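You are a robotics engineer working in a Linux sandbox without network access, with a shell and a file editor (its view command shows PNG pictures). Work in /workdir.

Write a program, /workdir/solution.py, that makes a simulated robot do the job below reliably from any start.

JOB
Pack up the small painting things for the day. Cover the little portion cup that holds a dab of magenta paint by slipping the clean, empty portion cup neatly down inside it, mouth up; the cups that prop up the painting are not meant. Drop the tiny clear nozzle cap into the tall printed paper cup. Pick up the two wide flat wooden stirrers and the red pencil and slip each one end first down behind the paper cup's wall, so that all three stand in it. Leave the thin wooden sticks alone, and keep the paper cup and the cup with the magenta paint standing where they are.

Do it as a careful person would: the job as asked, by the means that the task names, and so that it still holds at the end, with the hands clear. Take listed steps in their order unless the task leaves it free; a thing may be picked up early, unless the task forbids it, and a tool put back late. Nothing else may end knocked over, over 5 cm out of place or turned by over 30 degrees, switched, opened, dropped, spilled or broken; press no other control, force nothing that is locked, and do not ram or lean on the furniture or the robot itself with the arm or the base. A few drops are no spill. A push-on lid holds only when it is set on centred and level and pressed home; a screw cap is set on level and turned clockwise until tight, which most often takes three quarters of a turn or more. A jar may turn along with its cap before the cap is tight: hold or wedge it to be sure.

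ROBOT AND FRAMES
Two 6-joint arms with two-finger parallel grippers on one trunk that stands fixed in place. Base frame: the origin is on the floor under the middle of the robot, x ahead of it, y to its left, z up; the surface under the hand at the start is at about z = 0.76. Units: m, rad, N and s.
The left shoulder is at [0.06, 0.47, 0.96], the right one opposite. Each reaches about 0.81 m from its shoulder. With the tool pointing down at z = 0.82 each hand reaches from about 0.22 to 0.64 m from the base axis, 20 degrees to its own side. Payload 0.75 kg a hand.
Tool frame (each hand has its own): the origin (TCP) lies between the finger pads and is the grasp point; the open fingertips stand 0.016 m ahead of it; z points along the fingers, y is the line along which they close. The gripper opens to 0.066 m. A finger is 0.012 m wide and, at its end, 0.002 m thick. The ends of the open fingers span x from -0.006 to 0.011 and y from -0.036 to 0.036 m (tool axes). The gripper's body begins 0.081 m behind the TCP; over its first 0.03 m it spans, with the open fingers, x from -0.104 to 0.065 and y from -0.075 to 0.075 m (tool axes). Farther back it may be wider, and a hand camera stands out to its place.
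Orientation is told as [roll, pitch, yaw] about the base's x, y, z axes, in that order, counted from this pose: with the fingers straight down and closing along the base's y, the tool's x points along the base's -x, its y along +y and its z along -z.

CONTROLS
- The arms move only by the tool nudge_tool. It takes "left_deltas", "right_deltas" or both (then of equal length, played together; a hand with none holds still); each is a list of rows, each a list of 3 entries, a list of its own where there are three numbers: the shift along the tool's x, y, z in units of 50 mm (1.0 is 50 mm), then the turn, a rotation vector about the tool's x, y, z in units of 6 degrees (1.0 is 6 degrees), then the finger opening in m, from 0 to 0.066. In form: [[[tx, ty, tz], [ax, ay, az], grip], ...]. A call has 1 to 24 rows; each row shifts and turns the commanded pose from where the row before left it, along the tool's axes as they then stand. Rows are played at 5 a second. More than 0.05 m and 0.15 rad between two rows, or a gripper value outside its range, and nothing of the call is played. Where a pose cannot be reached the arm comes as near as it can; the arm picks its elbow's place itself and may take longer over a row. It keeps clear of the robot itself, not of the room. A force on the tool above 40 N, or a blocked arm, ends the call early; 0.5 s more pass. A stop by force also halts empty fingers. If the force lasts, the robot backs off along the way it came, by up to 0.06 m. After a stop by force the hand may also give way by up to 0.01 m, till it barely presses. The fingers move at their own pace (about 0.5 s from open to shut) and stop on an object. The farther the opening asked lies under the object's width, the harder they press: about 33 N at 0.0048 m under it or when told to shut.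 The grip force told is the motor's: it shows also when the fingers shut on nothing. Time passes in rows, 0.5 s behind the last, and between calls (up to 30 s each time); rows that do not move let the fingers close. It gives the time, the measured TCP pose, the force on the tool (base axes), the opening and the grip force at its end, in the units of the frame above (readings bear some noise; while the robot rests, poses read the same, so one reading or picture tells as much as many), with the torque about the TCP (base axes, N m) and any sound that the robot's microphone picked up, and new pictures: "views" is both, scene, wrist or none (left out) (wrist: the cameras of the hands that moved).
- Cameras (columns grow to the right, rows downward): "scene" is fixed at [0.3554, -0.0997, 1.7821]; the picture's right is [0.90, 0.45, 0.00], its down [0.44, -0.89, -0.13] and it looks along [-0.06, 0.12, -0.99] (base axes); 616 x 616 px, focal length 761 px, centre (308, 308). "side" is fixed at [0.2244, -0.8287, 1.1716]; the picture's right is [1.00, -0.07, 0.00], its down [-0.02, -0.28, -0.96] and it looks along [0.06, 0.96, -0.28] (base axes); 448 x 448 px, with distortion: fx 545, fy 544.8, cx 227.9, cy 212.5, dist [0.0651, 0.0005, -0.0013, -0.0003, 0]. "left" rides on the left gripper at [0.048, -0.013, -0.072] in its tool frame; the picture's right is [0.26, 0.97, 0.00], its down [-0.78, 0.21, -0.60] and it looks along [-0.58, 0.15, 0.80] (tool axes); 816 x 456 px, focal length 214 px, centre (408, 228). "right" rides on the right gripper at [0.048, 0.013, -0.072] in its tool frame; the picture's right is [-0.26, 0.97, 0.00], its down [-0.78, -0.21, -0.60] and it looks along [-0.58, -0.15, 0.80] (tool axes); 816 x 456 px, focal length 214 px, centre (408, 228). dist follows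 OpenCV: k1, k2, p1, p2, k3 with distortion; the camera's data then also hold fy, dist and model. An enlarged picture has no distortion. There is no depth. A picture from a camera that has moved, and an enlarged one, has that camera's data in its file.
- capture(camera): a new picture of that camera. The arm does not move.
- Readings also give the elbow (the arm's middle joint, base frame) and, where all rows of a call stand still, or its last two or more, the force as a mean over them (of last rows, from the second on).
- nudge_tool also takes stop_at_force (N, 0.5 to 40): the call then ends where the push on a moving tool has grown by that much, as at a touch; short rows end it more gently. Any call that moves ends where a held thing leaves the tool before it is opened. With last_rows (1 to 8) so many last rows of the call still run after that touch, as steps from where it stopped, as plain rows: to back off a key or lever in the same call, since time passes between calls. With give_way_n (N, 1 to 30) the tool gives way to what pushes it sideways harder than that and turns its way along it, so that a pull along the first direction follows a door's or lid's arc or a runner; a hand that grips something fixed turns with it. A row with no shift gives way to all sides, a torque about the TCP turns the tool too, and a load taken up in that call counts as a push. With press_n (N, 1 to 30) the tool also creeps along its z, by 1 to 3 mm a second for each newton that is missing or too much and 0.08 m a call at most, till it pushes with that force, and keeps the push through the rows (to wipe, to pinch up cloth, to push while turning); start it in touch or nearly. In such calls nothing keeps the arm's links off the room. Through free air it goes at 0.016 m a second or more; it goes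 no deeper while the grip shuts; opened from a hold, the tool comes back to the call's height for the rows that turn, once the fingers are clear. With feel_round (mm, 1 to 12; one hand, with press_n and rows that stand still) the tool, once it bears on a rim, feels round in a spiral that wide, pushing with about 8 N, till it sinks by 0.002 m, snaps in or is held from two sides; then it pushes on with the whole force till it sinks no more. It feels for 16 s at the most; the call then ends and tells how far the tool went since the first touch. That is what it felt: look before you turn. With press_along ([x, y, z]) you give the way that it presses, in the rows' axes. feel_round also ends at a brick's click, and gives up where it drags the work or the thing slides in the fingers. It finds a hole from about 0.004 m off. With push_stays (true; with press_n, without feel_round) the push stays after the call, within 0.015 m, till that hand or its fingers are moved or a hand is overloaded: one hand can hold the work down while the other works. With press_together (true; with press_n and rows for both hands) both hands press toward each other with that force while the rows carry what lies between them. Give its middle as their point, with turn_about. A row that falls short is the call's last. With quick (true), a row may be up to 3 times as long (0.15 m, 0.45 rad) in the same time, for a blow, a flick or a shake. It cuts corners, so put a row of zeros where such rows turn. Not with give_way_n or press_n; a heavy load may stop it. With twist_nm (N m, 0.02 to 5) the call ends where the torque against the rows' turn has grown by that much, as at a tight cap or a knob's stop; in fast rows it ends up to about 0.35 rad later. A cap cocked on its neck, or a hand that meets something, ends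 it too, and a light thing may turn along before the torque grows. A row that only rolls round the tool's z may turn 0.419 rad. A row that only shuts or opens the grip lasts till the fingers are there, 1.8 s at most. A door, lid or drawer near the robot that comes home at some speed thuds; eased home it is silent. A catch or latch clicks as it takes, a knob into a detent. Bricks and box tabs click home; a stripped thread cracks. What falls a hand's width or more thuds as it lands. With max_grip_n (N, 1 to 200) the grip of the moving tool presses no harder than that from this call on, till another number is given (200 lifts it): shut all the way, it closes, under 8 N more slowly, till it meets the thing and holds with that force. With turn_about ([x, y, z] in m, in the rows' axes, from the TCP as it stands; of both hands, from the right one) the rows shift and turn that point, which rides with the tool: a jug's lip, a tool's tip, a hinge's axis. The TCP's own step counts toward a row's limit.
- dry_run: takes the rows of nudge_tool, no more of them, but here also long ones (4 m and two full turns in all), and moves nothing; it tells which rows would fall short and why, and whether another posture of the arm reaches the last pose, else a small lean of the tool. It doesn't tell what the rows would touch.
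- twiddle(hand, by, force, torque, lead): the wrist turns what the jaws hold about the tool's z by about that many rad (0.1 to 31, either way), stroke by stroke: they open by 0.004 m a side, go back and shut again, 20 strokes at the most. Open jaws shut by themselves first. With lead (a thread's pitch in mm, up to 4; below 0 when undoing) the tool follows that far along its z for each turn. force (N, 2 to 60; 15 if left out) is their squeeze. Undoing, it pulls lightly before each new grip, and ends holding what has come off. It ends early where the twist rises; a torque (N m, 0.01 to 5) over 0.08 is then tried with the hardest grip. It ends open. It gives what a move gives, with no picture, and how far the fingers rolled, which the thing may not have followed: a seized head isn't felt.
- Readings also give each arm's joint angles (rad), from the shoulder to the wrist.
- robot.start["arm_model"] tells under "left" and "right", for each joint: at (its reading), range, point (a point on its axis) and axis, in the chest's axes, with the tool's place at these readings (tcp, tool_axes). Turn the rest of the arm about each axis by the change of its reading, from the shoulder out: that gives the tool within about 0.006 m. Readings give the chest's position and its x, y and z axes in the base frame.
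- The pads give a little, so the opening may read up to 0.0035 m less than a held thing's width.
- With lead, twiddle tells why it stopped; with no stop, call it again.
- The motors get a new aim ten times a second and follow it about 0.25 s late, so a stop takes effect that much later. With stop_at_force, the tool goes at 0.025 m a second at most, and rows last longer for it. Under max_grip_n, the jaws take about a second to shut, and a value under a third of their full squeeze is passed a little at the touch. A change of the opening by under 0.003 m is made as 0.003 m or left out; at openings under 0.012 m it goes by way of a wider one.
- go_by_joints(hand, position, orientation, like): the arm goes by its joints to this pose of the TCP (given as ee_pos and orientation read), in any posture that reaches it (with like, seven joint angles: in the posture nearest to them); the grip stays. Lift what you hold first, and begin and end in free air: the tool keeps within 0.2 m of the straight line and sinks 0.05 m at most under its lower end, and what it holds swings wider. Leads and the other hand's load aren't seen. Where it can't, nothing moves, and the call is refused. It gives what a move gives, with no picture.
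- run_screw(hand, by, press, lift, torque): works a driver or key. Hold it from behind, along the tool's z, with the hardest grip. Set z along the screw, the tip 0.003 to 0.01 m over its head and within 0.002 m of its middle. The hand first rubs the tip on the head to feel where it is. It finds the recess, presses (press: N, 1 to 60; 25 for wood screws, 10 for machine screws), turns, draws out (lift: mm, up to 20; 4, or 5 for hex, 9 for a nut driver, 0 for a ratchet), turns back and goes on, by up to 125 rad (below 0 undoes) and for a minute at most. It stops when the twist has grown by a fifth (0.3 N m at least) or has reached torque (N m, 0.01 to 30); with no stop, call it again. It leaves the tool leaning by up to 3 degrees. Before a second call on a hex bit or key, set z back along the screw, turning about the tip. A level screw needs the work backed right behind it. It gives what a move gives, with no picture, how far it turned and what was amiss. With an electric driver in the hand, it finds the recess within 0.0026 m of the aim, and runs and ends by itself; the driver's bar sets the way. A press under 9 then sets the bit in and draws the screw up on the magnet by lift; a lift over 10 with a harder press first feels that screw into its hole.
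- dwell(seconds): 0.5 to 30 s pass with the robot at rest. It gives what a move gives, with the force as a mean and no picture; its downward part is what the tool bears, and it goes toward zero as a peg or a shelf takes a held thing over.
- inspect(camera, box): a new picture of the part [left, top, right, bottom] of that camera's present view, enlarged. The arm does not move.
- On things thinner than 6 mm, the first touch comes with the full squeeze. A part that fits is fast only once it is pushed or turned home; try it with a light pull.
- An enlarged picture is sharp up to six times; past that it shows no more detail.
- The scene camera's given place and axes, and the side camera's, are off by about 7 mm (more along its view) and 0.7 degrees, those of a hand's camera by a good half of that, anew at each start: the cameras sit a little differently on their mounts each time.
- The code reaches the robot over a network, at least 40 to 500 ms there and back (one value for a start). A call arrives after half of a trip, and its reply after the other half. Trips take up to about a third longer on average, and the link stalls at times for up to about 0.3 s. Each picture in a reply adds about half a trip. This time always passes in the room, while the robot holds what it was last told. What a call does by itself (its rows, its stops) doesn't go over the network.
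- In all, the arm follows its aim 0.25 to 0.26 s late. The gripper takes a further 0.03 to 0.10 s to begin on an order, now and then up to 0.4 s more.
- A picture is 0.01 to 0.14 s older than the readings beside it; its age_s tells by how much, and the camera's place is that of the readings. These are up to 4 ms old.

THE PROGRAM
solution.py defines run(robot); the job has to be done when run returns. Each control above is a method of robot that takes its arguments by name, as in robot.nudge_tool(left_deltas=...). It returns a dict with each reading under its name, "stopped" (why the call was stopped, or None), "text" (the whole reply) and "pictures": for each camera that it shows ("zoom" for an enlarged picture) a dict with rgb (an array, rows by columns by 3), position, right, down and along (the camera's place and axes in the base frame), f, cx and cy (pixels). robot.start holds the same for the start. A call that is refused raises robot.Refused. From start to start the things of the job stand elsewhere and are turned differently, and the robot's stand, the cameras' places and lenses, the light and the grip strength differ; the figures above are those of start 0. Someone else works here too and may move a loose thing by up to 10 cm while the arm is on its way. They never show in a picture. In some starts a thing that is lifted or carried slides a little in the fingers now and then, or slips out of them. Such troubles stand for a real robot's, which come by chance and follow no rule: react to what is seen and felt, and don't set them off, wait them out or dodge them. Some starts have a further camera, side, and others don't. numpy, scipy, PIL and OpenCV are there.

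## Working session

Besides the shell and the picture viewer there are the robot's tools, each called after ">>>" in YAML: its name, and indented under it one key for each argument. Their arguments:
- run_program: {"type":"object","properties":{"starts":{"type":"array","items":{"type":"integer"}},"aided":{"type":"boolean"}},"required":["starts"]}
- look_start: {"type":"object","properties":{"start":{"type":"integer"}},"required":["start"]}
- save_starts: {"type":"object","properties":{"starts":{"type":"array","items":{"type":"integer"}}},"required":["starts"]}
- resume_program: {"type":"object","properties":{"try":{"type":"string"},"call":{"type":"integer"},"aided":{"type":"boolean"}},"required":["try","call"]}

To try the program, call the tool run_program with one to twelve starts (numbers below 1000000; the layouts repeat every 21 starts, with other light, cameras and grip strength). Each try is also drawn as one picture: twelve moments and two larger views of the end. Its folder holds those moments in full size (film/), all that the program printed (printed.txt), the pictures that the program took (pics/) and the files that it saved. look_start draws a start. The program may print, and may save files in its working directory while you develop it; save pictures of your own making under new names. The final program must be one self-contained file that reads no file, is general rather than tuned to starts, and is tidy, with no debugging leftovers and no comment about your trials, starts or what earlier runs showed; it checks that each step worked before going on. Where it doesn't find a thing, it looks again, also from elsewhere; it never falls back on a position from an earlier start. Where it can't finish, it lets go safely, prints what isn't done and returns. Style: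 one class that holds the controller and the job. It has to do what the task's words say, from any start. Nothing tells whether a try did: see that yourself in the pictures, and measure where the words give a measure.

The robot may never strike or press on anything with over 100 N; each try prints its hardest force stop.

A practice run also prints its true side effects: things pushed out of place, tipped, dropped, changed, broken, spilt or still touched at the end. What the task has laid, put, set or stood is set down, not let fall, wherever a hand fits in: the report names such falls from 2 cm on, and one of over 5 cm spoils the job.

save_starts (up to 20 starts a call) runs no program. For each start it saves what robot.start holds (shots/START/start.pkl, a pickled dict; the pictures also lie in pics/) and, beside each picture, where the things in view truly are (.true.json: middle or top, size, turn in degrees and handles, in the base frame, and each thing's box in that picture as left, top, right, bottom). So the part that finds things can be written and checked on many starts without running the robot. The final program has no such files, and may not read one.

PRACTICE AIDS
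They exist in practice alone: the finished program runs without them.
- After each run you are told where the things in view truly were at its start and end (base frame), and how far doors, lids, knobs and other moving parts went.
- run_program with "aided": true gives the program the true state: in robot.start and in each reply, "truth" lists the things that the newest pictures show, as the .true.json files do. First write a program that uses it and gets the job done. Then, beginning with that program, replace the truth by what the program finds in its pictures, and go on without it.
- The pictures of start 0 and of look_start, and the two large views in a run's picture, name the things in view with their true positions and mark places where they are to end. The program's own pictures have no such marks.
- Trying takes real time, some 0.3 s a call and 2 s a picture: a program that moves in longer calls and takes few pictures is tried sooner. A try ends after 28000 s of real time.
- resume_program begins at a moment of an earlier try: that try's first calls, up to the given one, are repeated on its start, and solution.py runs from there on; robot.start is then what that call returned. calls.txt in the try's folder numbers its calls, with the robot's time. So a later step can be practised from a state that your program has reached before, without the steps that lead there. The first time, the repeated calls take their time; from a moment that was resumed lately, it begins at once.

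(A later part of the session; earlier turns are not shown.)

```bash
cd /workdir; ls runs | tail -8; wc -l src/*.py dev/hooks.py dev/fumble.py; for d in runs/019_*; do echo == $d; cat $d/out.txt | cut -c1-220 | head -90; done
```

```text
018_start34
018_start35
018_start36
018_start37
018_start38
019_start13
019_start2
019_start9
  233 src/a_geom.py
   81 src/b_pic.py
  336 src/c_find.py
  188 src/d_cal.py
  179 src/e_plan.py
  736 src/f_job.py
   55 dev/hooks.py
   37 dev/fumble.py
 1845 total
== runs/019_start13
[4] specks nozzle cap [0.44]
[4] survey 20 er cup[482  -4]  paint[401  92] an cup[468  91] tirrer[408 161] tirrer[467 212] pencil[ 468 -124] le cap[352   4] | packed  4.8
[38] learn [10, 10, 10, 9, 14, 8, 12, 14, 13, 8] median 0.475 0.991 scene [-11.     8.49  -2.94   1.68   9.36  -3.45]
[40] specks nozzle cap [0.44]
[40] survey 21 er cup[464   5]  paint[383 102] an cup[449 101] tirrer[389 171] tirrer[449 221] pencil[ 449 -114] le cap[334  15] | packed  4.7
[40] learn [9, 11, 12, 10, 13, 7, 12, 14, 14, 14] median 0.507 0.983 scene [-12.92   8.03  -2.82   2.26   6.95  -3.41]
[40] left cam [ 3.3   1.65 -5.76] off [ 0.39  0.36 -0.24 -0.34  0.82  0.44 -0.01 -0.03 -0.  ] [ 0.37 -0.02  0.85 -0.2   0.06 -0.19] [ 0.08 -0.09  0.02]
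[40] right cam [ 0.36 -0.62  2.61] off [-0.32  0.19 -0.3   1.34  0.29 -2.71 -0.33 -0.06 -0.  ] [ 0.43 -0.49 -0.01 -0.35 -0.22 -0.01] [-0.13  0.   -0.11]
[40] FUMBLE topple 0
[40] plan -0.758 left [-0.41 -0.49 -0.77] [-0.35 -0.53 -0.77]
[43] learn [9, 11, 12, 10, 13, 7, 12, 14, 14, 14, 9] median 0.533 0.984 scene [-11.89   8.59  -2.34   1.96   8.42  -2.28]
[44] find_again clean cup 0.991 [[-0.58  1.46  0.  ] [-0.58  1.46  0.  ]]
[45]   settle [ 0.21  0.98 -1.56] 0 [ 0.21  0.98 -1.56] [ 0.33 -0.16 -0.33]
[46] find_again clean cup 0.991 [[ 0.74 -0.65  0.  ] [ 0.74 -0.65  0.  ]]
[49]   settle [-1.64  2.54 -3.49] 2 [ 0.99 -0.62  0.2 ] [-0.28  0.21  0.11]
[50] taken left [455.18 102.77 797.67] w 39.3 F [-1.8  0.8  2.4] 4.7
[62] specks clean cup [0.34]
[63] specks nozzle cap [0.44]
[63] survey 25 er cup[464   6]  paint[382 103] tirrer[389 171] tirrer[448 222] pencil[ 448 -113] an cup[449 107] le cap[333  15] | packed  8.7
[63] FUMBLE topple 1
[63] plan -9.05 left [0.52 0.85 0.01] [-0.09 -0.15 -0.98]
[63] MISHAP no hand can get at the clean cup
[65] specks clean cup [0.38]
[66] specks nozzle cap [0.44]
[66] survey 23 er cup[464   6]  paint[382 103] tirrer[389 171] tirrer[448 222] pencil[ 449 -114] an cup[449 107] le cap[333  15] | packed  8.6
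[66] plan -0.707 left [-0.33 -0.55 -0.77] [-0.42 -0.49 -0.77]
[69] learn [9, 11, 12, 10, 13, 7, 12, 14, 14, 14, 9, 4] median 0.546 0.984 scene [-12.11   8.56  -2.01   1.91   8.16  -2.17]
[70] find_again clean cup 0.411 [[ 1.04 -1.99  0.42] [ 0.28 -1.54  0.42]]
[71]   settle [ 0.24 -0.   -1.31] 0 [ 0.24 -0.   -1.31] [-0.01 -0.1  -0.08]
[72] find_again clean cup 0.479 [[ 0.19  0.18  0.15] [ 0.63 -0.08  0.13]]
[73]   settle [-0.19 -0.07 -1.37] 0 [-0.19 -0.07 -1.37] [ 0.1  -0.26 -0.1 ]
[74] taken left [459.54 121.03 783.21] w 39.6 F [-12.3   6.2   3.4] 4.9
[78] turned left [450.1  109.72 836.71] w 39.6 F [-15.4   9.7   2.6] 4.5
[81] stood left [449.11 109.93 796.49] w 63.6 F [ 3.8 -2.  -0.5] 0.1
[88] specks nozzle cap [0.44]
[88] survey 23 er cup[463   6]  paint[382 103] an cup[448 108] tirrer[389 171] tirrer[448 222] pencil[ 449 -114] le cap[333  15] | packed  4.4
[88] plan -0.022 left [ 0.13 -0.11 -0.98] [ 0.13 -0.11 -0.98]
[91] learn [9, 11, 12, 10, 13, 7, 12, 14, 14, 14, 9, 4, 7] median 0.56 0.978 scene [-11.6    8.86  -1.39   1.44   8.59  -2.37]
[92] find_again clean cup 0.988 [[-0.92  1.19  0.  ] [-0.92  1.19  0.  ]]
[93]   settle [ 0.04 -1.16  0.25] 0 [ 0.04 -1.16  0.25] [ 0.15 -0.14 -0.16]
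[94] find_again clean cup 0.974 [[-0.18 -0.3   0.  ] [-0.18 -0.3   0.  ]]
[95]   settle [-0.57 -0.    0.08] 0 [-0.57 -0.    0.08] [ 0.07 -0.07 -0.05]
[96] taken left [447.15 108.53 796.63] w 37.8 F [ 1.8 -3.   4.8] 3.6
[101]   settle [-1.09  1.15 -2.11] 2 [-0.39  0.24 -0.41] [ 0.18  0.02 -0.18]
[102] find_again cup with the paint 0.986 [[-0.88  1.01  0.  ] [-0.88  1.01  0.  ]]
[103] aim 0.418 0.571 [[-3.34  0.06 -3.1 ] [-1.13  0.07 -3.42]] [ 0.2  -0.12  0.46] [ 19.27 -16.42  14.76]
[104]   settle [-0.58 -0.13 -0.58] 0 [-0.58 -0.13 -0.58] [ 0.13 -0.08 -0.01]
[105] aim 0.442 0.267 [[ 1.02 -0.1  -0.76] [ 0.5  -0.11 -0.7 ]] [-0.07 -0.16  0.  ] [-1.37  0.73  6.06]
[111]   settle [-1.41 -0.24 -0.04] 5 [ 0.59  0.07 -0.04] [ 0.13 -0.08 -0.07]
[112] aim 0.438 0.272 [[ 0.1  -0.05 -0.12] [ 0.05 -0.06 -0.12]] [-0.08  0.09  0.02] [0.59 0.09 2.05]
[113]   settle [-0.25 -0.68 -0.94] 0 [-0.25 -0.68 -0.94] [-0.18  0.25  0.34]
[114]   settle [0.35 0.34 0.16] 0 [0.35 0.34 0.16] [-0.12 -0.03  0.03]
[114] lower left [382.64 103.36 816.47] w 36.3 F [ 2.6 -2.6  5.4] 4.3
[118] find_again clean cup 0.567 [[-0.31 -0.27  0.7 ] [ 0.24  0.11  0.69]]
[124] specks nozzle cap [0.45]
[124] survey 22 er cup[464   6] tirrer[389 171] tirrer[449 222] pencil[ 449 -114] le cap[333  15] | packed cup int 4.5
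== runs/019_start2
[4] specks nozzle cap [0.37]
[4] survey 51 er cup[432 -65]  paint[300  45] an cup[421  33] tirrer[414 170] tirrer[352 114] pencil[ 389 -195] le cap[337 -20] | packed  4.8
[38] learn [13, 14, 21, 12, 13, 17, 20, 22, 9, 12] median 0.587 0.928 scene [-11.33   2.62   3.85   4.6    1.4    4.02]
[41] specks nozzle cap [0.15 0.4 ]
[41] survey 46 er cup[423 -58]  paint[289  53] an cup[410  41] tirrer[402 179] tirrer[341 123] pencil[ 378 -187] le cap[326 -13] | packed  6.0
[41] learn [13, 15, 21, 14, 13, 17, 19, 22, 10, 14] median 0.598 0.949 scene [-12.74   3.84   1.67   3.31  -0.25   3.21]
[41] left cam [0.11 1.32 4.66] off [ 1.7  -0.09 -0.02 -4.1   0.8  -0.93 -0.16 -0.02 -0.01] [ 0.6   2.68  0.08  0.27 -0.12 -0.03] [ 0.11  0.14 -0.04]
[41] right cam [0.85 0.81 2.98] off [-1.47 -0.05 -0.62  5.64 -0.53 -0.65 -0.44 -0.11 -0.01] [ 0.19 -2.92 -1.42  0.25 -0.34  0.28] [-0.12  0.04 -0.02]
[41] FUMBLE topple 0
[41] plan -0.715 left [ 0.   -0.71 -0.71] [-0.18 -0.54 -0.82]
[44] learn [13, 15, 21, 14, 13, 17, 19, 22, 10, 14, 9] median 0.623 0.94 scene [-12.35   3.63   2.09   3.51  -0.36   2.26]
[45] find_again clean cup 0.744 [[0.35 1.21 0.  ] [0.35 1.21 0.  ]]
[46]   settle [-0.43  0.49 -1.  ] 0 [-0.43  0.49 -1.  ] [ 0.1  -0.49  0.05]
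[47] find_again clean cup 0.289 [[-2.34 -0.43  0.  ] [-2.34 -0.43  0.  ]]
[47] MISHAP the clean cup is not where it was
[55] specks nozzle cap [0.12 0.38]
[55] survey 44 er cup[421 -58]  paint[289  52] an cup[460  22] tirrer[402 178] tirrer[341 122] pencil[ 378 -188] le cap[326 -13] | packed  5.9
[55] FUMBLE topple 1
[55] plan -10.915 right [-0.49 -0.41  0.77] [ 0.4   0.32 -0.86]
[55] MISHAP no hand can get at the clean cup
[58] specks nozzle cap [0.13 0.38]
[58] survey 47 er cup[421 -57]  paint[289  52] an cup[460  22] tirrer[402 178] tirrer[341 122] pencil[ 378 -188] le cap[326 -13] | packed  5.9
[58] plan -0.526 left [ 0.14 -0.4  -0.91] [-0.14 -0.4  -0.91]
[61] learn [13, 15, 21, 14, 13, 17, 19, 22, 10, 14, 9, 7] median 0.621 0.943 scene [-12.34   4.06   3.39   3.39   0.14   2.47]
[62] find_again clean cup 0.991 [[1.36 0.58 0.  ] [1.36 0.58 0.  ]]
[63]   settle [0.98 0.62 0.75] 0 [0.98 0.62 0.75] [ 0.06 -0.12  0.27]
[64] find_again clean cup 0.986 [[-0.17 -0.86  0.  ] [-0.17 -0.86  0.  ]]
[65]   settle [-0.03  0.32 -0.51] 0 [-0.03  0.32 -0.51] [0.11 0.2  0.11]
[66] taken left [458.92  24.43 796.36] w 40.2 F [-2.4  3.2  3.5] 2.9
[70]   settle [ 1.15 -0.91  0.35] 0 [ 1.15 -0.91  0.35] [-0.16 -0.14  0.07]
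[71] find_again cup with the paint 0.491 [[0.86 0.21 0.  ] [0.86 0.21 0.  ]]
[71] MISHAP the cup with the paint is not where it was
[82] specks nozzle cap [0.4]
[82] survey 46 er cup[421 -56]  paint[289  53] an cup[463  23] tirrer[402 179] tirrer[341 123] pencil[ 378 -188] le cap[326 -13] | packed  4.2
[82] plan -1.018 left [ 0.14 -0.4  -0.91] [ 0.4  -0.14 -0.91]
[85] learn [13, 15, 21, 14, 13, 17, 19, 22, 10, 14, 9, 7, 11] median 0.624 0.941 scene [-12.27   4.13   3.57   3.34   0.38   2.64]
[86] find_again clean cup 0.991 [[-0.12  0.74  0.  ] [-0.12  0.74  0.  ]]
[87]   settle [1.16 0.59 0.28] 0 [1.16 0.59 0.28] [ 0.09 -0.24  0.1 ]
[88] find_again clean cup 0.987 [[-0.27  0.31  0.  ] [-0.27  0.31  0.  ]]
[89]   settle [-0.14  0.99 -0.72] 0 [-0.14  0.99 -0.72] [ 0.04  0.14 -0.21]
[90] taken left [462.53  25.8  796.34] w 39.7 F [-0.9  1.4  4.1] 5.8
[94]   settle [-0.54 -0.18 -0.64] 0 [-0.54 -0.18 -0.64] [-0.29  0.07  0.17]
[95] find_again cup with the paint 0.977 [[-1.1  -0.09  0.  ] [-1.1  -0.09  0.  ]]
[96] aim 0.432 0.507 [[-1.32 -0.07  0.53] [-0.89 -0.04  0.33]] [ 0.57 -0.1   0.52] [21.95 -8.24 10.92]
[97]   settle [-0.12 -0.05 -0.54] 0 [-0.12 -0.05 -0.54] [-0.12 -0.16  0.25]
[98] aim 0.457 0.239 [[ 0.16  0.02 -0.16] [ 0.13  0.02 -0.15]] [-0.42  0.41 -0.03] [ 0.22 -0.43  5.58]
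[104]   settle [-0.99  0.03 -0.67] 5 [ 1.23  0.11 -1.83] [-0.32 -0.14  0.09]
[105] aim 0.449 0.257 [[-0.06  0.01  0.06] [-0.06  0.01  0.06]] [-0.08 -0.07 -0.03] [ 1.47 -0.03  0.18]
[107]   settle [-0.97  0.04 -0.92] 1 [ 0.15  0.12 -0.08] [ 0.06 -0.14  0.  ]
[108] aim 0.463 0.243 [[ 0.08 -0.01 -0.13] [ 0.07  0.   -0.13]] [-0.18  0.15 -0.13] [0.29 0.05 2.15]
[109]   settle [-0.43 -0.41 -0.76] 0 [-0.43 -0.41 -0.76] [-0.19 -0.15 -0.11]
[110]   settle [ 0.15 -0.1  -0.18] 0 [ 0.15 -0.1  -0.18] [-0.16 -0.08  0.32]
[110] lower left [285.86  53.39 819.8 ] w 39.7 F [-0.9 -1.6  5. ] 5.6
[114] find_again clean cup 0.473 [[ 1.13 -0.74 -0.88] [ 1.27 -0.4  -0.88]]
[121] specks nozzle cap [0.14 0.39]
[121] survey 46 er cup[421 -57] tirrer[402 179] tirrer[341 123] pencil[ 378 -188] le cap[326 -13] | packed cup int 5.8
== runs/019_start9
[8] specks nozzle cap [0.36 0.11 0.09 0.11 0.15]
[8] survey 24 er cup[426 -60] an cup[391  43]  paint[296  27] tirrer[346 122] tirrer[407 172] pencil[ 401 -197] le cap[242 -91] | packed  10.2
[42] learn [8, 19, 9, 15, 7, 14, 12, 12, 15, 11] median 0.684 0.934 scene [-9.95 -0.74 -9.91  2.09 -0.09  6.86]
[48] specks nozzle cap [0.31 0.09 0.1  0.16 0.09]
[48] survey 28 er cup[417 -58] an cup[381  43]  paint[288  27] tirrer[337 121] tirrer[397 171] pencil[ 394 -195] le cap[235 -90] | packed  10.4
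[48] learn [8, 20, 8, 15, 6, 13, 11, 13, 17, 11] median 0.625 0.902 scene [-10.22  -1.25 -10.77   2.55  -0.02   6.57]
[48] left cam [ 1.03 -1.05 -0.12] off [-0.34  0.24 -0.06  1.07  1.    0.84 -0.18  0.    0.  ] [ 0.45 -0.13  0.76 -0.12 -0.33 -0.18] [0.09 0.02 0.04]
[48] right cam [ 0.57 -0.88 -3.94] off [ 0.04 -0.38  0.75  0.55 -0.53 -1.01 -0.2  -0.1  -0.01] [ 0.19  0.21  0.53 -0.19  0.21 -0.11] [-0.07 -0.45 -0.04]
[48] FUMBLE topple 0
[48] plan -0.566 left [ 0.64  0.   -0.77] [-0.16 -0.61 -0.77]
[51] learn [8, 20, 8, 15, 6, 13, 11, 13, 17, 11, 7] median 0.641 0.899 scene [-11.28  -1.49  -9.77   2.49  -1.8    5.85]
[52] find_again clean cup 0.981 [[-0.36  0.18  0.  ] [-0.36  0.18  0.  ]]
[53]   settle [-1.06 -0.27  0.41] 0 [-1.06 -0.27  0.41] [-0.18  0.22  0.01]
[54] find_again clean cup 0.956 [[ 0.19 -0.32  0.  ] [ 0.19 -0.32  0.  ]]
[56]   settle [-1.53 -0.82  0.35] 1 [ 0.07 -0.33 -0.27] [-0.3   0.08 -0.32]
[57] taken left [376.51  43.15 794.13] w 39.2 F [-2.6  3.2  4.4] 3.3
[69] specks clean cup [0.32]
[74] specks nozzle cap [0.28 0.1  0.1  0.17 0.13]
[74] survey 28 er cup[418 -59]  paint[288  27] tirrer[337 121] tirrer[397 171] pencil[ 394 -195] an cup[381  47] le cap[236 -90] | packed  14.2
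[74] FUMBLE topple 1
[74] plan -9.005 left [0.25 0.96 0.09] [-0.02 -0.08 -1.  ]
[74] MISHAP no hand can get at the clean cup
[76] specks clean cup [0.33]
[81] specks nozzle cap [0.29 0.1  0.1  0.11 0.16]
[81] survey 25 er cup[418 -59]  paint[288  27] tirrer[337 121] tirrer[397 171] pencil[ 394 -195] an cup[381  47] le cap[237 -90] | packed  13.7
[81] plan -0.642 left [-0.16 -0.61 -0.77] [-0.45 -0.45 -0.77]
[84] learn [8, 20, 8, 15, 6, 13, 11, 13, 17, 11, 7, 5] median 0.679 0.91 scene [-10.02  -1.54  -9.72   2.24  -0.97   4.85]
[85] find_again clean cup 0.336 [[-0.51 -0.62  0.37] [-0.5  -0.62  0.38]]
[86]   settle [ 0.14  0.54 -1.2 ] 0 [ 0.14  0.54 -1.2 ] [-0.13 -0.26 -0.15]
[87] find_again clean cup 0.415 [[ 1.61 -1.42  0.43] [ 0.29 -1.1   0.42]]
[88]   settle [-0.8   0.67 -1.44] 0 [-0.8   0.67 -1.44] [-0.12 -0.18 -0.13]
[89] taken left [383.81  63.5  783.05] w 38.9 F [-1.   1.8  4.7] 4.1
[93] turned left [384.46  49.75 838.19] w 38.9 F [-13.1  10.1   4. ] 4.3
[96] stood left [382.36  49.43 797.77] w 62.9 F [-8.8  6.4 -0.1] 0.1
[107] specks nozzle cap [0.33 0.1  0.09 0.16 0.11]
[107] survey 27 er cup[418 -59] an cup[382  48]  paint[289  27] tirrer[338 121] tirrer[398 171] pencil[ 394 -195] le cap[235 -91] | packed  10.1
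[107] plan -0.005 left [-0.03 -0.08 -1.  ] [-0.03 -0.08 -1.  ]
[110] learn [8, 20, 8, 15, 6, 13, 11, 13, 17, 11, 7, 5, 7] median 0.708 0.915 scene [-10.43  -1.53  -9.99   2.15  -1.28   5.03]
[111] find_again clean cup 0.982 [[-0.44  0.86  0.  ] [-0.44  0.86  0.  ]]
[113]   settle [-1.59 -0.67  1.61] 1 [-1.25 -1.37 -0.52] [-0.32  0.19 -0.15]
[114] find_again clean cup 0.958 [[ 0.17 -0.13  0.  ] [ 0.17 -0.13  0.  ]]
[115]   settle [0.87 0.45 0.5 ] 0 [0.87 0.45 0.5 ] [ 0.01 -0.03 -0.3 ]
[116] taken left [381.34  48.72 796.49] w 39.2 F [-1.9  2.9  3.8] 3.8
[119]   settle [-0.19 -0.77  0.13] 0 [-0.19 -0.77  0.13] [-0.03 -0.34  0.1 ]
[120] find_again cup with the paint 0.904 [[-0.58 -0.26  0.  ] [-0.58 -0.26  0.  ]]
[121] aim 0.446 0.436 [[-0.88 -0.15 -0.04] [-0.36 -0.14 -0.08]] [ 0.35 -0.39  0.41] [ -7.71 -21.58  11.84]
[122]   settle [-0.37  0.73 -1.67] 0 [-0.37  0.73 -1.67] [0.26 0.02 0.03]
[123] aim 0.465 0.262 [[ 0.22 -0.09 -0.21] [ 0.09 -0.06 -0.2 ]] [-0.39  0.79 -0.01] [0.   0.35 4.54]
[129]   settle [1.38 0.38 0.32] 5 [ 1.05  0.09 -2.69] [-0.06  0.2   0.06]
[130] aim 0.475 0.243 [[-0.11 -0.04  0.05] [-0.06 -0.03  0.05]] [ 0.14 -0.01 -0.07] [ 0.7  -0.03 -0.66]
[131]   settle [-0.47 -0.6   0.64] 0 [-0.47 -0.6   0.64] [-0.13 -0.02 -0.1 ]
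[132]   settle [0.57 0.6  0.54] 0 [0.57 0.6  0.54] [-0.03 -0.03 -0.46]
[132] lower left [288.82  26.91 820.59] w 38.9 F [ 2.3 -3.6  5.3] 3.2
[136] find_again clean cup 0.51 [[1.02 1.79 0.94] [1.05 1.1  0.93]]
[146] specks nozzle cap [0.3  0.1  0.09 0.09 0.16]
[146] survey 28 er cup[418 -59] tirrer[338 121] tirrer[398 170] pencil[ 394 -195] le cap[235 -91] | packed cup int 10.2
```

```bash
cd /workdir; cat dev/hooks.py; cat dev/fumble.py; cat dev/build.sh
```

```text
import pickle, time, traceback
np.set_printoptions(precision=2, suppress=True, linewidth=200)
class Spy:
    def __init__(s, robot, dev):
        s.r, s.dev, s.start, s.Refused, s.n = robot, dev, robot.start, robot.Refused, 0
    def __getattr__(s, name):
        def call(**kw):
            r = getattr(s.r, name)(**kw); s.n += 1; s.dev.reply = r if 'left_ee_pos' in r else s.dev.reply
            if r.get('truth'): s.dev.truth = r['truth']
            s.dev.log.append(('call', s.n, name, kw, r))
            if r.get('stopped'): s.dev.out('STOPPED', r['stopped'])
            return r
        return call
class Dev(Packer):
    PICS = True
    def __init__(s, robot):
        s.log = [('start', 0, 'start', {}, robot.start)]; s.f = open('out.txt', 'w'); s.reply = robot.start; s.truth = None
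        super().__init__(Spy(robot, s))
    def out(s, *a):
        print(f'[{s.robot.n}]', *[round(float(x), 3) if isinstance(x, (float, np.floating)) else str(x).replace('\n', '') for x in a], file=s.f, flush=True)
    def trace(s, tag, *a):
        arm = min(s.arms, key=lambda a: abs(s.pose(a)[0][1]))
        if a: return s.out(tag, *a)
        s.out(tag, arm.name, s.pose(arm)[0] * 1000, 'w', arm.width * 1000, 'F', np.array(s.reply[arm.name + '_ft_force']), s.reply[arm.name + '_gripper_force'])
        if s.PICS:
            place, axes = s.pose(arm)
            v = s.close_up(arm.name, s.hand_view(arm), place + np.array(list(product([-0.03, 0.05], [-0.05, 0.05], [0, 0.03]))) @ axes.T)
            s.log.append(('trace', s.robot.n, tag, vars(v), dict(place=place, axes=axes, load=arm.load and arm.load.ends, arm=arm.name)))
    def views_of(s, points, *without):
        vs = super().views_of(points, *without); paper = s.named(PAPER_CUP)[0]; d = dict(paper=paper.ends, truth=s.truth)
        for arm in without: d.update(zip(('place', 'axes'), s.pose(arm)), load=arm.load.ends, name=arm.load.thing.name)
        s.log.append(('held' if without else 'cup', s.robot.n, '', [vars(v) for v in vs], d)); return vs
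    def close_up(s, camera, view, points):
        v = super().close_up(camera, view, points); s.log.append(('zoom', s.robot.n, camera, vars(v), dict(points=points))); return v
    def settle(s, arm, place, axes, *a, **k):
        n, before = s.robot.n, s.pose(arm)[0] - place
        super().settle(arm, place, axes, *a, **k); p, R = s.pose(arm)
        s.out('  settle', before * 1000, s.robot.n - n, (p - place) * 1000, np.degrees(unrot(R @ axes.T)))
    def learn(s):
        m = super().learn(); k = len(s.sightings[-1].z)
        s.out('learn', [len(x.z) for x in s.sightings], 'median', np.median(m), (m < 3).mean(), 'scene', s.error[:6] * 1000); return m
    def survey(s):
        t = time.process_time(); super().survey()
        s.log.append(('survey', s.robot.n, '', vars(s.scene()), dict(things=[(t.name, t.ends.copy()) for t in s.things()])))
        s.out('survey', len(s.marks), ' '.join(f'{t.name[-6:]}{np.round(t.ends.mean(0)[:2] * 1000).astype(int)}' for t in s.loose), '| packed', ' '.join(t.name[-3:] for t in s.packed), round(time.process_time() - t, 1))
    def calibrate(s):
        old = [a.tip_in_camera for a in s.arms]; super().calibrate()
        for a, o in zip(s.arms, old): s.out(a.name, 'cam', -a.camera_axes @ (a.tip_in_camera - o) * 1e3, 'off', np.degrees(a.error[:9]), a.error[9:15] * 1e3, np.degrees(a.error[15:]))
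def run(robot):
    d = Dev(robot)
    try: d.run()
    except Exception: print(traceback.format_exc()[-900:]); d.out(traceback.format_exc())
    finally: pickle.dump(d.log, open('log.pkl', 'wb'))
class Fumble(Dev):
    MODES = 'LLS'
    def __init__(s, robot):
        super().__init__(robot); s.done = Counter(); s.rng = np.random.default_rng(int(abs(robot.start['left_ee_pos'][0]) * 1e4) + 1); s.fuse = None
        inner = s.robot.__getattr__('nudge_tool')
        def nudge(**kw):
            key = next(k for k in kw if k.endswith('_deltas')); arm = s.arms[key[0] == 'r']
            if s.fuse is not None and arm.load:
                if s.fuse < len(kw[key]):
                    rows = kw[key][:s.fuse + 3]
                    for r in rows[s.fuse:]: r[2] = min(arm.width + 0.012, OPEN)
                    s.out('FUMBLE drop', arm.load.thing.name); s.fuse = None
                    s.note(inner(**{key: rows})); arm.grip = rows[-1][2]; arm.load = None
                    p, R = tool_reading(s.reply, arm.name)
                    s.note(s.robot.go_by_joints(hand=arm.name, position=(p + UP * 0.01).tolist(), orientation=s.reply[arm.name + '_orientation']))
                    arm.command = inverse(arm.shoulder, p + UP * 0.01, R)
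                    raise Mishap('fumbled')
                s.fuse -= len(kw[key])
            return inner(**kw)
        s.robot.nudge_tool = nudge
    def take(s, arm, thing, ends, force):
        s.fuse = None; super().take(arm, thing, ends, force)
        if 'G' in s.MODES and s.done[thing.name] < {WIDE_STIRRER: 3, RED_PENCIL: 2}.get(thing.name, 1):
            s.done[thing.name] += 1; s.fuse = int(s.rng.integers(*((18, 42) if thing.name in STICKS else (4, 26))))
    def nest_cup(s):
        cup = s.find(CLEAN_CUP); k = s.done['topple']
        if k >= s.MODES.count('L'): return super().nest_cup()
        s.done['topple'] += 1; s.tries[CLEAN_CUP] -= 1; s.out('FUMBLE topple', k)
        spot = at_height(cup.ends.mean(0), TABLE + 0.002)[None]
        if k == 0: end, goals = 1, [resting(PORTION, spot, yaw, lying_tilt(PORTION))[0] for yaw in np.arange(6) * np.pi / 3 + s.rng.uniform()]
        else: end, goals = 0, resting(PORTION, spot, 0.0, np.pi)
        arm, picking, axes, goal = s.plan_cup(cup, end, goals)
        s.pick_up(arm, cup, *s.reach_round(arm, cup, picking, CUP_HOLD, end, 0.035), 4)
        place = goal.mean(0) - axes @ arm.load.ends.mean(0)
        s.travel(arm, place + UP * 0.04, axes); s.slide(arm, place, axes, 0.025); s.let_go(arm, 0.012); s.lift(arm, 0.07, 0.04); s.park(arm)
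Dev = Fumble
if 'S' in Fumble.MODES: WANTED.pop(NOZZLE_CAP); WANTED[WIDE_STIRRER] = WANTED[RED_PENCIL] = 0
#!/bin/bash
cd /workdir; cat src/*.py "$@" > solution.py; python3 -m py_compile solution.py && wc -l solution.py
```

```bash
cd /workdir; cat src/a_geom.py src/b_pic.py
```

```text
"""Packs up the small painting things with a two-armed robot.

The overhead camera finds the things. The hand cameras calibrate the arms against marks on the
table and measure each thing again from close by. Lengths are in m, angles in rad.
"""
from collections import Counter
from functools import partial
from itertools import product
from types import SimpleNamespace as Record

import cv2
import numpy as np
from scipy import ndimage
from scipy.optimize import least_squares
from scipy.spatial.transform import Rotation

# ---------------------------------------------------------------------------- the things

TABLE = 0.76
UP = np.array([0.0, 0.0, 1.0])
PORTION = Record(foot=0.0139, wall=0.0186, rim=0.0205, bead=0.0012, mouth=0.018, height=0.035, width=0.041, thick=0.041)
PAPER = Record(foot=0.031, rim=0.045, mouth=0.0415, height=0.112, floor=0.003)
CAP = Record(foot=0.008, wall=0.0078, rim=0.0078, bead=0.0002, height=0.029, width=0.016, thick=0.016)
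STIRRER = Record(length=0.150, painted=0.150, width=0.018, thick=0.002)
PENCIL = Record(length=0.172, painted=0.135, width=0.0076, thick=0.0076)
PAINT_CUP, CLEAN_CUP, PAPER_CUP = "cup with the paint", "clean cup", "paper cup"
NOZZLE_CAP, WIDE_STIRRER, RED_PENCIL = "nozzle cap", "wide stirrer", "pencil"
NESTED = 0.022                              # how much higher the inner portion cup stands
STICK_INSET = 0.018                         # a stick is held this far from its end
STICK_DROP = 0.008                          # and let go this far over the cup's floor
WORKPLACE, WORK_HALF = np.array([0.42, 0.0, TABLE]), 0.38    # the part of the table that is searched

# ---------------------------------------------------------------------------- the robot

DOWN = np.diag([-1.0, 1.0, -1.0])           # tool axes at zero roll, pitch and yaw
UPPER_ARM = np.array([0.05955, 0.0, 0.3])
FOREARM, HAND = 0.3, 0.2
TIP = np.array([0.0023, 0.0, 0.016])        # middle between the fingertips, tool frame
TIP_HALF_WIDTH = 0.006
OPEN = 0.066
STAND_FRONT, STAND_TOP = 0.19, 0.84         # the platform that carries the arms
# Postures that keep clear of the joints' ends, a straight wrist and a stretched elbow,
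# at which the joints' friction reads as a large force.
JOINTS_LOW = np.array([-2.9, -1.5, 0.85, -2.2, 0.4, -2.9])
JOINTS_HIGH = np.array([2.9, 1.15, 2.7, 2.2, 2.1, 2.9])
REVERSAL_SCATTER = np.array([0.0015, 0.005, 0.003, 0.002, 0.002, 0.003])
# How far an arm may be off: joint zeros, sag of three joints, shoulder, fingertips, camera axes.
ARM_DOUBT = np.repeat([0.025, 0.01, 0.0015, 0.0007, 0.005], [6, 3, 3, 3, 3])
SCENE_DOUBT = np.repeat([0.006, 0.009], 3)


def rot(vector):
    return Rotation.from_rotvec(vector).as_matrix()


def unrot(matrix):
    return Rotation.from_matrix(matrix).as_rotvec()


def swing(yaw, pitch):
    """The rotations by pitch about y and then by yaw about z."""
    yaw, pitch = np.broadcast_arrays(yaw, pitch)
    a, b, c, d = np.cos(yaw), np.sin(yaw), np.cos(pitch), np.sin(pitch)
    return np.stack([a * c, -b, a * d, b * c, a, b * d, -d, 0 * d, c], -1).reshape(*yaw.shape, 3, 3)


def unit(vector):
    return vector / np.linalg.norm(vector, axis=-1, keepdims=True)


def turn_onto(a, b):
    """The least rotation that points a the way of b."""
    axis = np.cross(unit(a), unit(b))
    return rot(unit(axis + 1e-12) * np.arctan2(np.linalg.norm(axis), unit(a) @ unit(b)))


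def heading(angle):
    """The level unit vectors at these angles about z."""
    return np.stack([np.cos(angle), np.sin(angle), np.zeros_like(angle)], -1)


def frame_along(way):
    """Axes whose z points this way and whose y is level."""
    return swing(np.arctan2(way[1], way[0]), np.arctan2(np.hypot(way[0], way[1]), way[2]))


def circle(centre, radius, count=24, axis=UP):
    return centre + radius * heading(np.linspace(0, 2 * np.pi, count, endpoint=False)) @ frame_along(axis).T


def at_height(point, z):
    return np.array([point[0], point[1], z])


def level_gap(a, b):
    return float(np.hypot(*(a - b)[:2]))


def segment_distance(points, a, b):
    along = np.clip((points - a) @ (b - a) / ((b - a) @ (b - a)), 0, 1)
    return np.linalg.norm(points - a - along[..., None] * (b - a), axis=-1)


def standing(name, shape, foot):
    return Record(name=name, shape=shape, ends=foot + np.outer([0, shape.height], UP))


def axis_of(thing):
    return unit(thing.ends[1] - thing.ends[0])


def radii(shape):
    return (shape.width / 2,) * 2 if shape in (STIRRER, PENCIL) else (shape.foot, shape.rim)


def outline(thing, pad):
    """Points whose hull covers the thing."""
    way = axis_of(thing)
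    return np.vstack([circle(end + sign * pad * way * (way[2] < 0.5), radius + pad, axis=way)
                      for end, radius, sign in zip(thing.ends, radii(thing.shape), (-1, 1))])


def is_flat(thing):
    return thing.shape in (STIRRER, PENCIL) and thing.ends[:, 2].max() < TABLE + 0.02


def stands_on_table(thing):
    return axis_of(thing)[2] > 0.9 and thing.ends[0, 2] < TABLE + 0.005


def is_stacked(thing):
    return bool(thing.ends[:, 2].min() > TABLE + PORTION.foot + 0.003)


def is_nested(inner, outer):
    offset = inner.ends[1] - outer.ends[1] - UP * NESTED
    return abs(offset[2]) < 0.0035 and np.linalg.norm(offset) < 0.008 and axis_of(inner)[2] > 0.99


def tool_axes(yaw, lean):
    """Fingers down and closing along a level line; a positive lean points them to the tool's x."""
    return swing(yaw, lean) @ DOWN


def links(q):
    """The upper arm and the forearm as vectors, and the tool's axes, at these joint angles."""
    waist, shoulder, elbow, twist, wrist, roll = np.moveaxis(q, -1, 0)
    fore = swing(waist, shoulder + elbow)
    return swing(waist, shoulder) @ UPPER_ARM, fore[..., 2] * FOREARM, fore @ swing(twist, wrist) @ swing(roll, 0)


def forward(shoulder, q):
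    upper, fore, axes = links(q)
    return shoulder + upper + fore + HAND * axes[..., 2], axes


def inverse(shoulder, place, axes):
    """Joint angles for tool poses, elbow up. Out of reach, the elbow comes out stretched."""
    wrist = place - HAND * axes[..., 2] - shoulder
    upper, kink = np.linalg.norm(UPPER_ARM), np.arctan2(UPPER_ARM[0], UPPER_ARM[2])
    cos = ((wrist ** 2).sum(-1) - upper ** 2 - FOREARM ** 2) / (2 * upper * FOREARM)
    bend = np.arccos(np.clip(cos, -1, 1))
    waist = np.arctan2(wrist[..., 1], wrist[..., 0])
    pitch = (np.arctan2(np.hypot(wrist[..., 0], wrist[..., 1]), wrist[..., 2])
             - np.arctan2(FOREARM * np.sin(bend), upper + FOREARM * np.cos(bend)))
    m = swing(waist, pitch + bend).swapaxes(-1, -2) @ axes
    return np.stack([waist, pitch - kink, bend + kink,
                     np.arctan2(m[..., 1, 2], m[..., 0, 2]), np.arccos(np.clip(m[..., 2, 2], -1, 1)),
                     np.arctan2(m[..., 2, 1], -m[..., 2, 0])], -1)


def joint_margin(q):
    return np.minimum(q - JOINTS_LOW, JOINTS_HIGH - q).min(-1)


def levers(q):
    """The level lever arms by which gravity loads the shoulder, the elbow and the wrist."""
    upper, fore, axes = links(q)
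    out = heading(q[..., 0])
    parts = [(link * out).sum(-1) for link in (upper, fore, axes[..., 2] * HAND / 2)]
    return np.stack([sum(parts), sum(parts[1:]), parts[2]], -1)


def friction_band(q):
    """By how much the command leads each joint while that turns backward, and while forward."""
    shoulder, elbow, wrist = levers(q)
    low = [-3.0, -84 * shoulder, -3 - 35 * elbow, -3.0, -4 - 37 * wrist, -4.0]
    high = [3.0, 10 - 31 * shoulder, 5 - 17 * elbow, 3.0, 4 - 37 * wrist, 4.0]
    return np.array(low) / 1000, np.array(high) / 1000


def correction(q, goal, forward_last, weights):
    """Turns of those few joints that bring the tool nearest to its pose at the goal.

    A joint that has to turn back through its friction lands less exactly, so it may be left out.
    """
    place, axes = forward(np.zeros(3), np.vstack([q, q + 1e-4 * np.eye(6), goal]))
    shifts = np.hstack([place[1:] - place[0], unrot(axes[1:] @ axes[0].T)]) * weights
    slopes, wanted = shifts[:6].T / 1e-4, shifts[6]
    best = np.linalg.norm(wanted) ** 2, np.zeros(6)
    for chosen in list(product([False, True], repeat=6))[1:]:
        turns = np.linalg.lstsq(slopes * chosen, wanted, rcond=1e-3)[0] * chosen
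        scatter = np.where((turns > 0) == forward_last, 0.0007, REVERSAL_SCATTER) * chosen
        miss = ((slopes @ turns - wanted) ** 2).sum() + ((slopes * scatter) ** 2).sum()
        best = min(best, (miss, turns), key=lambda option: option[0])
    return best[1]


def joint_bias(q, error):
    """True less read joint angles, for an arm with this error."""
    bias = np.zeros(np.shape(q)) + error[:6]
    bias[..., [1, 2, 4]] += levers(q) * error[6:9]
    return bias


def true_pose(arm, q, error):
    """Where the tool truly is when the joints read q."""
    place, axes = forward(arm.shoulder + error[9:12], q + joint_bias(q, error))
    return place + axes @ error[12:15], axes


def joints_for(arm, place, axes):
    """What the joints read when the tool truly is at this pose."""
    q = inverse(arm.shoulder + arm.error[9:12], place - axes @ arm.error[12:15], axes)
    return q - joint_bias(q, arm.error)


def camera_pose(arm, q, error):
    place, axes = true_pose(arm, q, error)
    camera = axes @ rot(error[15:]) @ arm.camera_axes
    return place + axes @ TIP - camera @ arm.tip_in_camera, camera


# ---------------------------------------------------------------------------- pictures

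def as_view(picture):
    u, _, vt = np.linalg.svd(np.array([picture["right"], picture["down"], picture["along"]], float).T)
    return Record(rgb=picture["rgb"], place=np.array(picture["position"], float), axes=u @ vt,
                  f=picture["f"], centre=np.array([picture["cx"], picture["cy"]]) - 0.5)


def placed(view, place, axes):
    return Record(**{**vars(view), "place": place, "axes": axes})


def shifted(view, error):
    return placed(view, view.place + error[:3], rot(error[3:]) @ view.axes)


def project(view, points):
    local = (points - view.place) @ view.axes
    return view.centre + view.f * local[..., :2] / np.maximum(local[..., 2:], 1e-4)


def rays(view, pixels):
    local = (np.asarray(pixels, float) - view.centre) / view.f
    return np.concatenate([local, np.ones_like(local[..., :1])], -1) @ view.axes.T


def cast(view, pixels, z):
    """The points at height z that these pixels show."""
    ray = rays(view, pixels)
    return view.place + ray * ((z - view.place[2]) / np.minimum(ray[..., 2], -1e-6))[..., None]


def pixels_per_mm(view, point):
    return view.f * 0.001 / max((point - view.place) @ view.axes[:, 2], 0.03)


def in_picture(view, pixels, border=0):
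    size = np.array(view.rgb.shape[1::-1])
    return ((pixels >= border) & (pixels <= size - 1 - border)).all(-1)


def sample(view, image, points):
    """The image's values at a two-dimensional array of points, and which of them it shows."""
    pixels = np.clip(project(view, points), -1e4, 1e4).astype(np.float32)
    values = cv2.remap(image, pixels[..., 0], pixels[..., 1], cv2.INTER_LINEAR,
                       borderMode=cv2.BORDER_REPLICATE)
    return values, in_picture(view, pixels)


def blur(image, sigma):
    return cv2.GaussianBlur(image, (0, 0), sigma)


def grow(mask, size):
    return cv2.dilate(mask.astype(np.uint8), np.ones((2 * size + 1,) * 2, np.uint8)) > 0


def brightness(view):
    """The brightest channel, as a share of the table's."""
    value = blur(view.rgb.max(2).astype(np.float32), 0.7)
    return value / np.percentile(value, 80)


def dark_parts(view, level=0.5):
    """Mask of the large dark areas: the robot, the floor and the painting on its tray."""
    _, labels, stats, _ = cv2.connectedComponentsWithStats((brightness(view) < level).astype(np.uint8))
    large = (stats[:, cv2.CC_STAT_AREA] > 1500)[labels] & (labels > 0)
    return ~grow(~grow(large, 9), 6)


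def hull_mask(view, bodies):
    """Mask of what these convex bodies, each given by points, cover in the picture."""
    mask = np.zeros(view.rgb.shape[:2], np.uint8)
    for points in bodies:
        ahead = points[(points - view.place) @ view.axes[:, 2] > 0.01]
        if len(ahead) > 2:
            pixels = np.clip(project(view, ahead), -8000, 8000).astype(np.int32)
            cv2.fillConvexPoly(mask, cv2.convexHull(pixels), 1)
    return mask > 0
```

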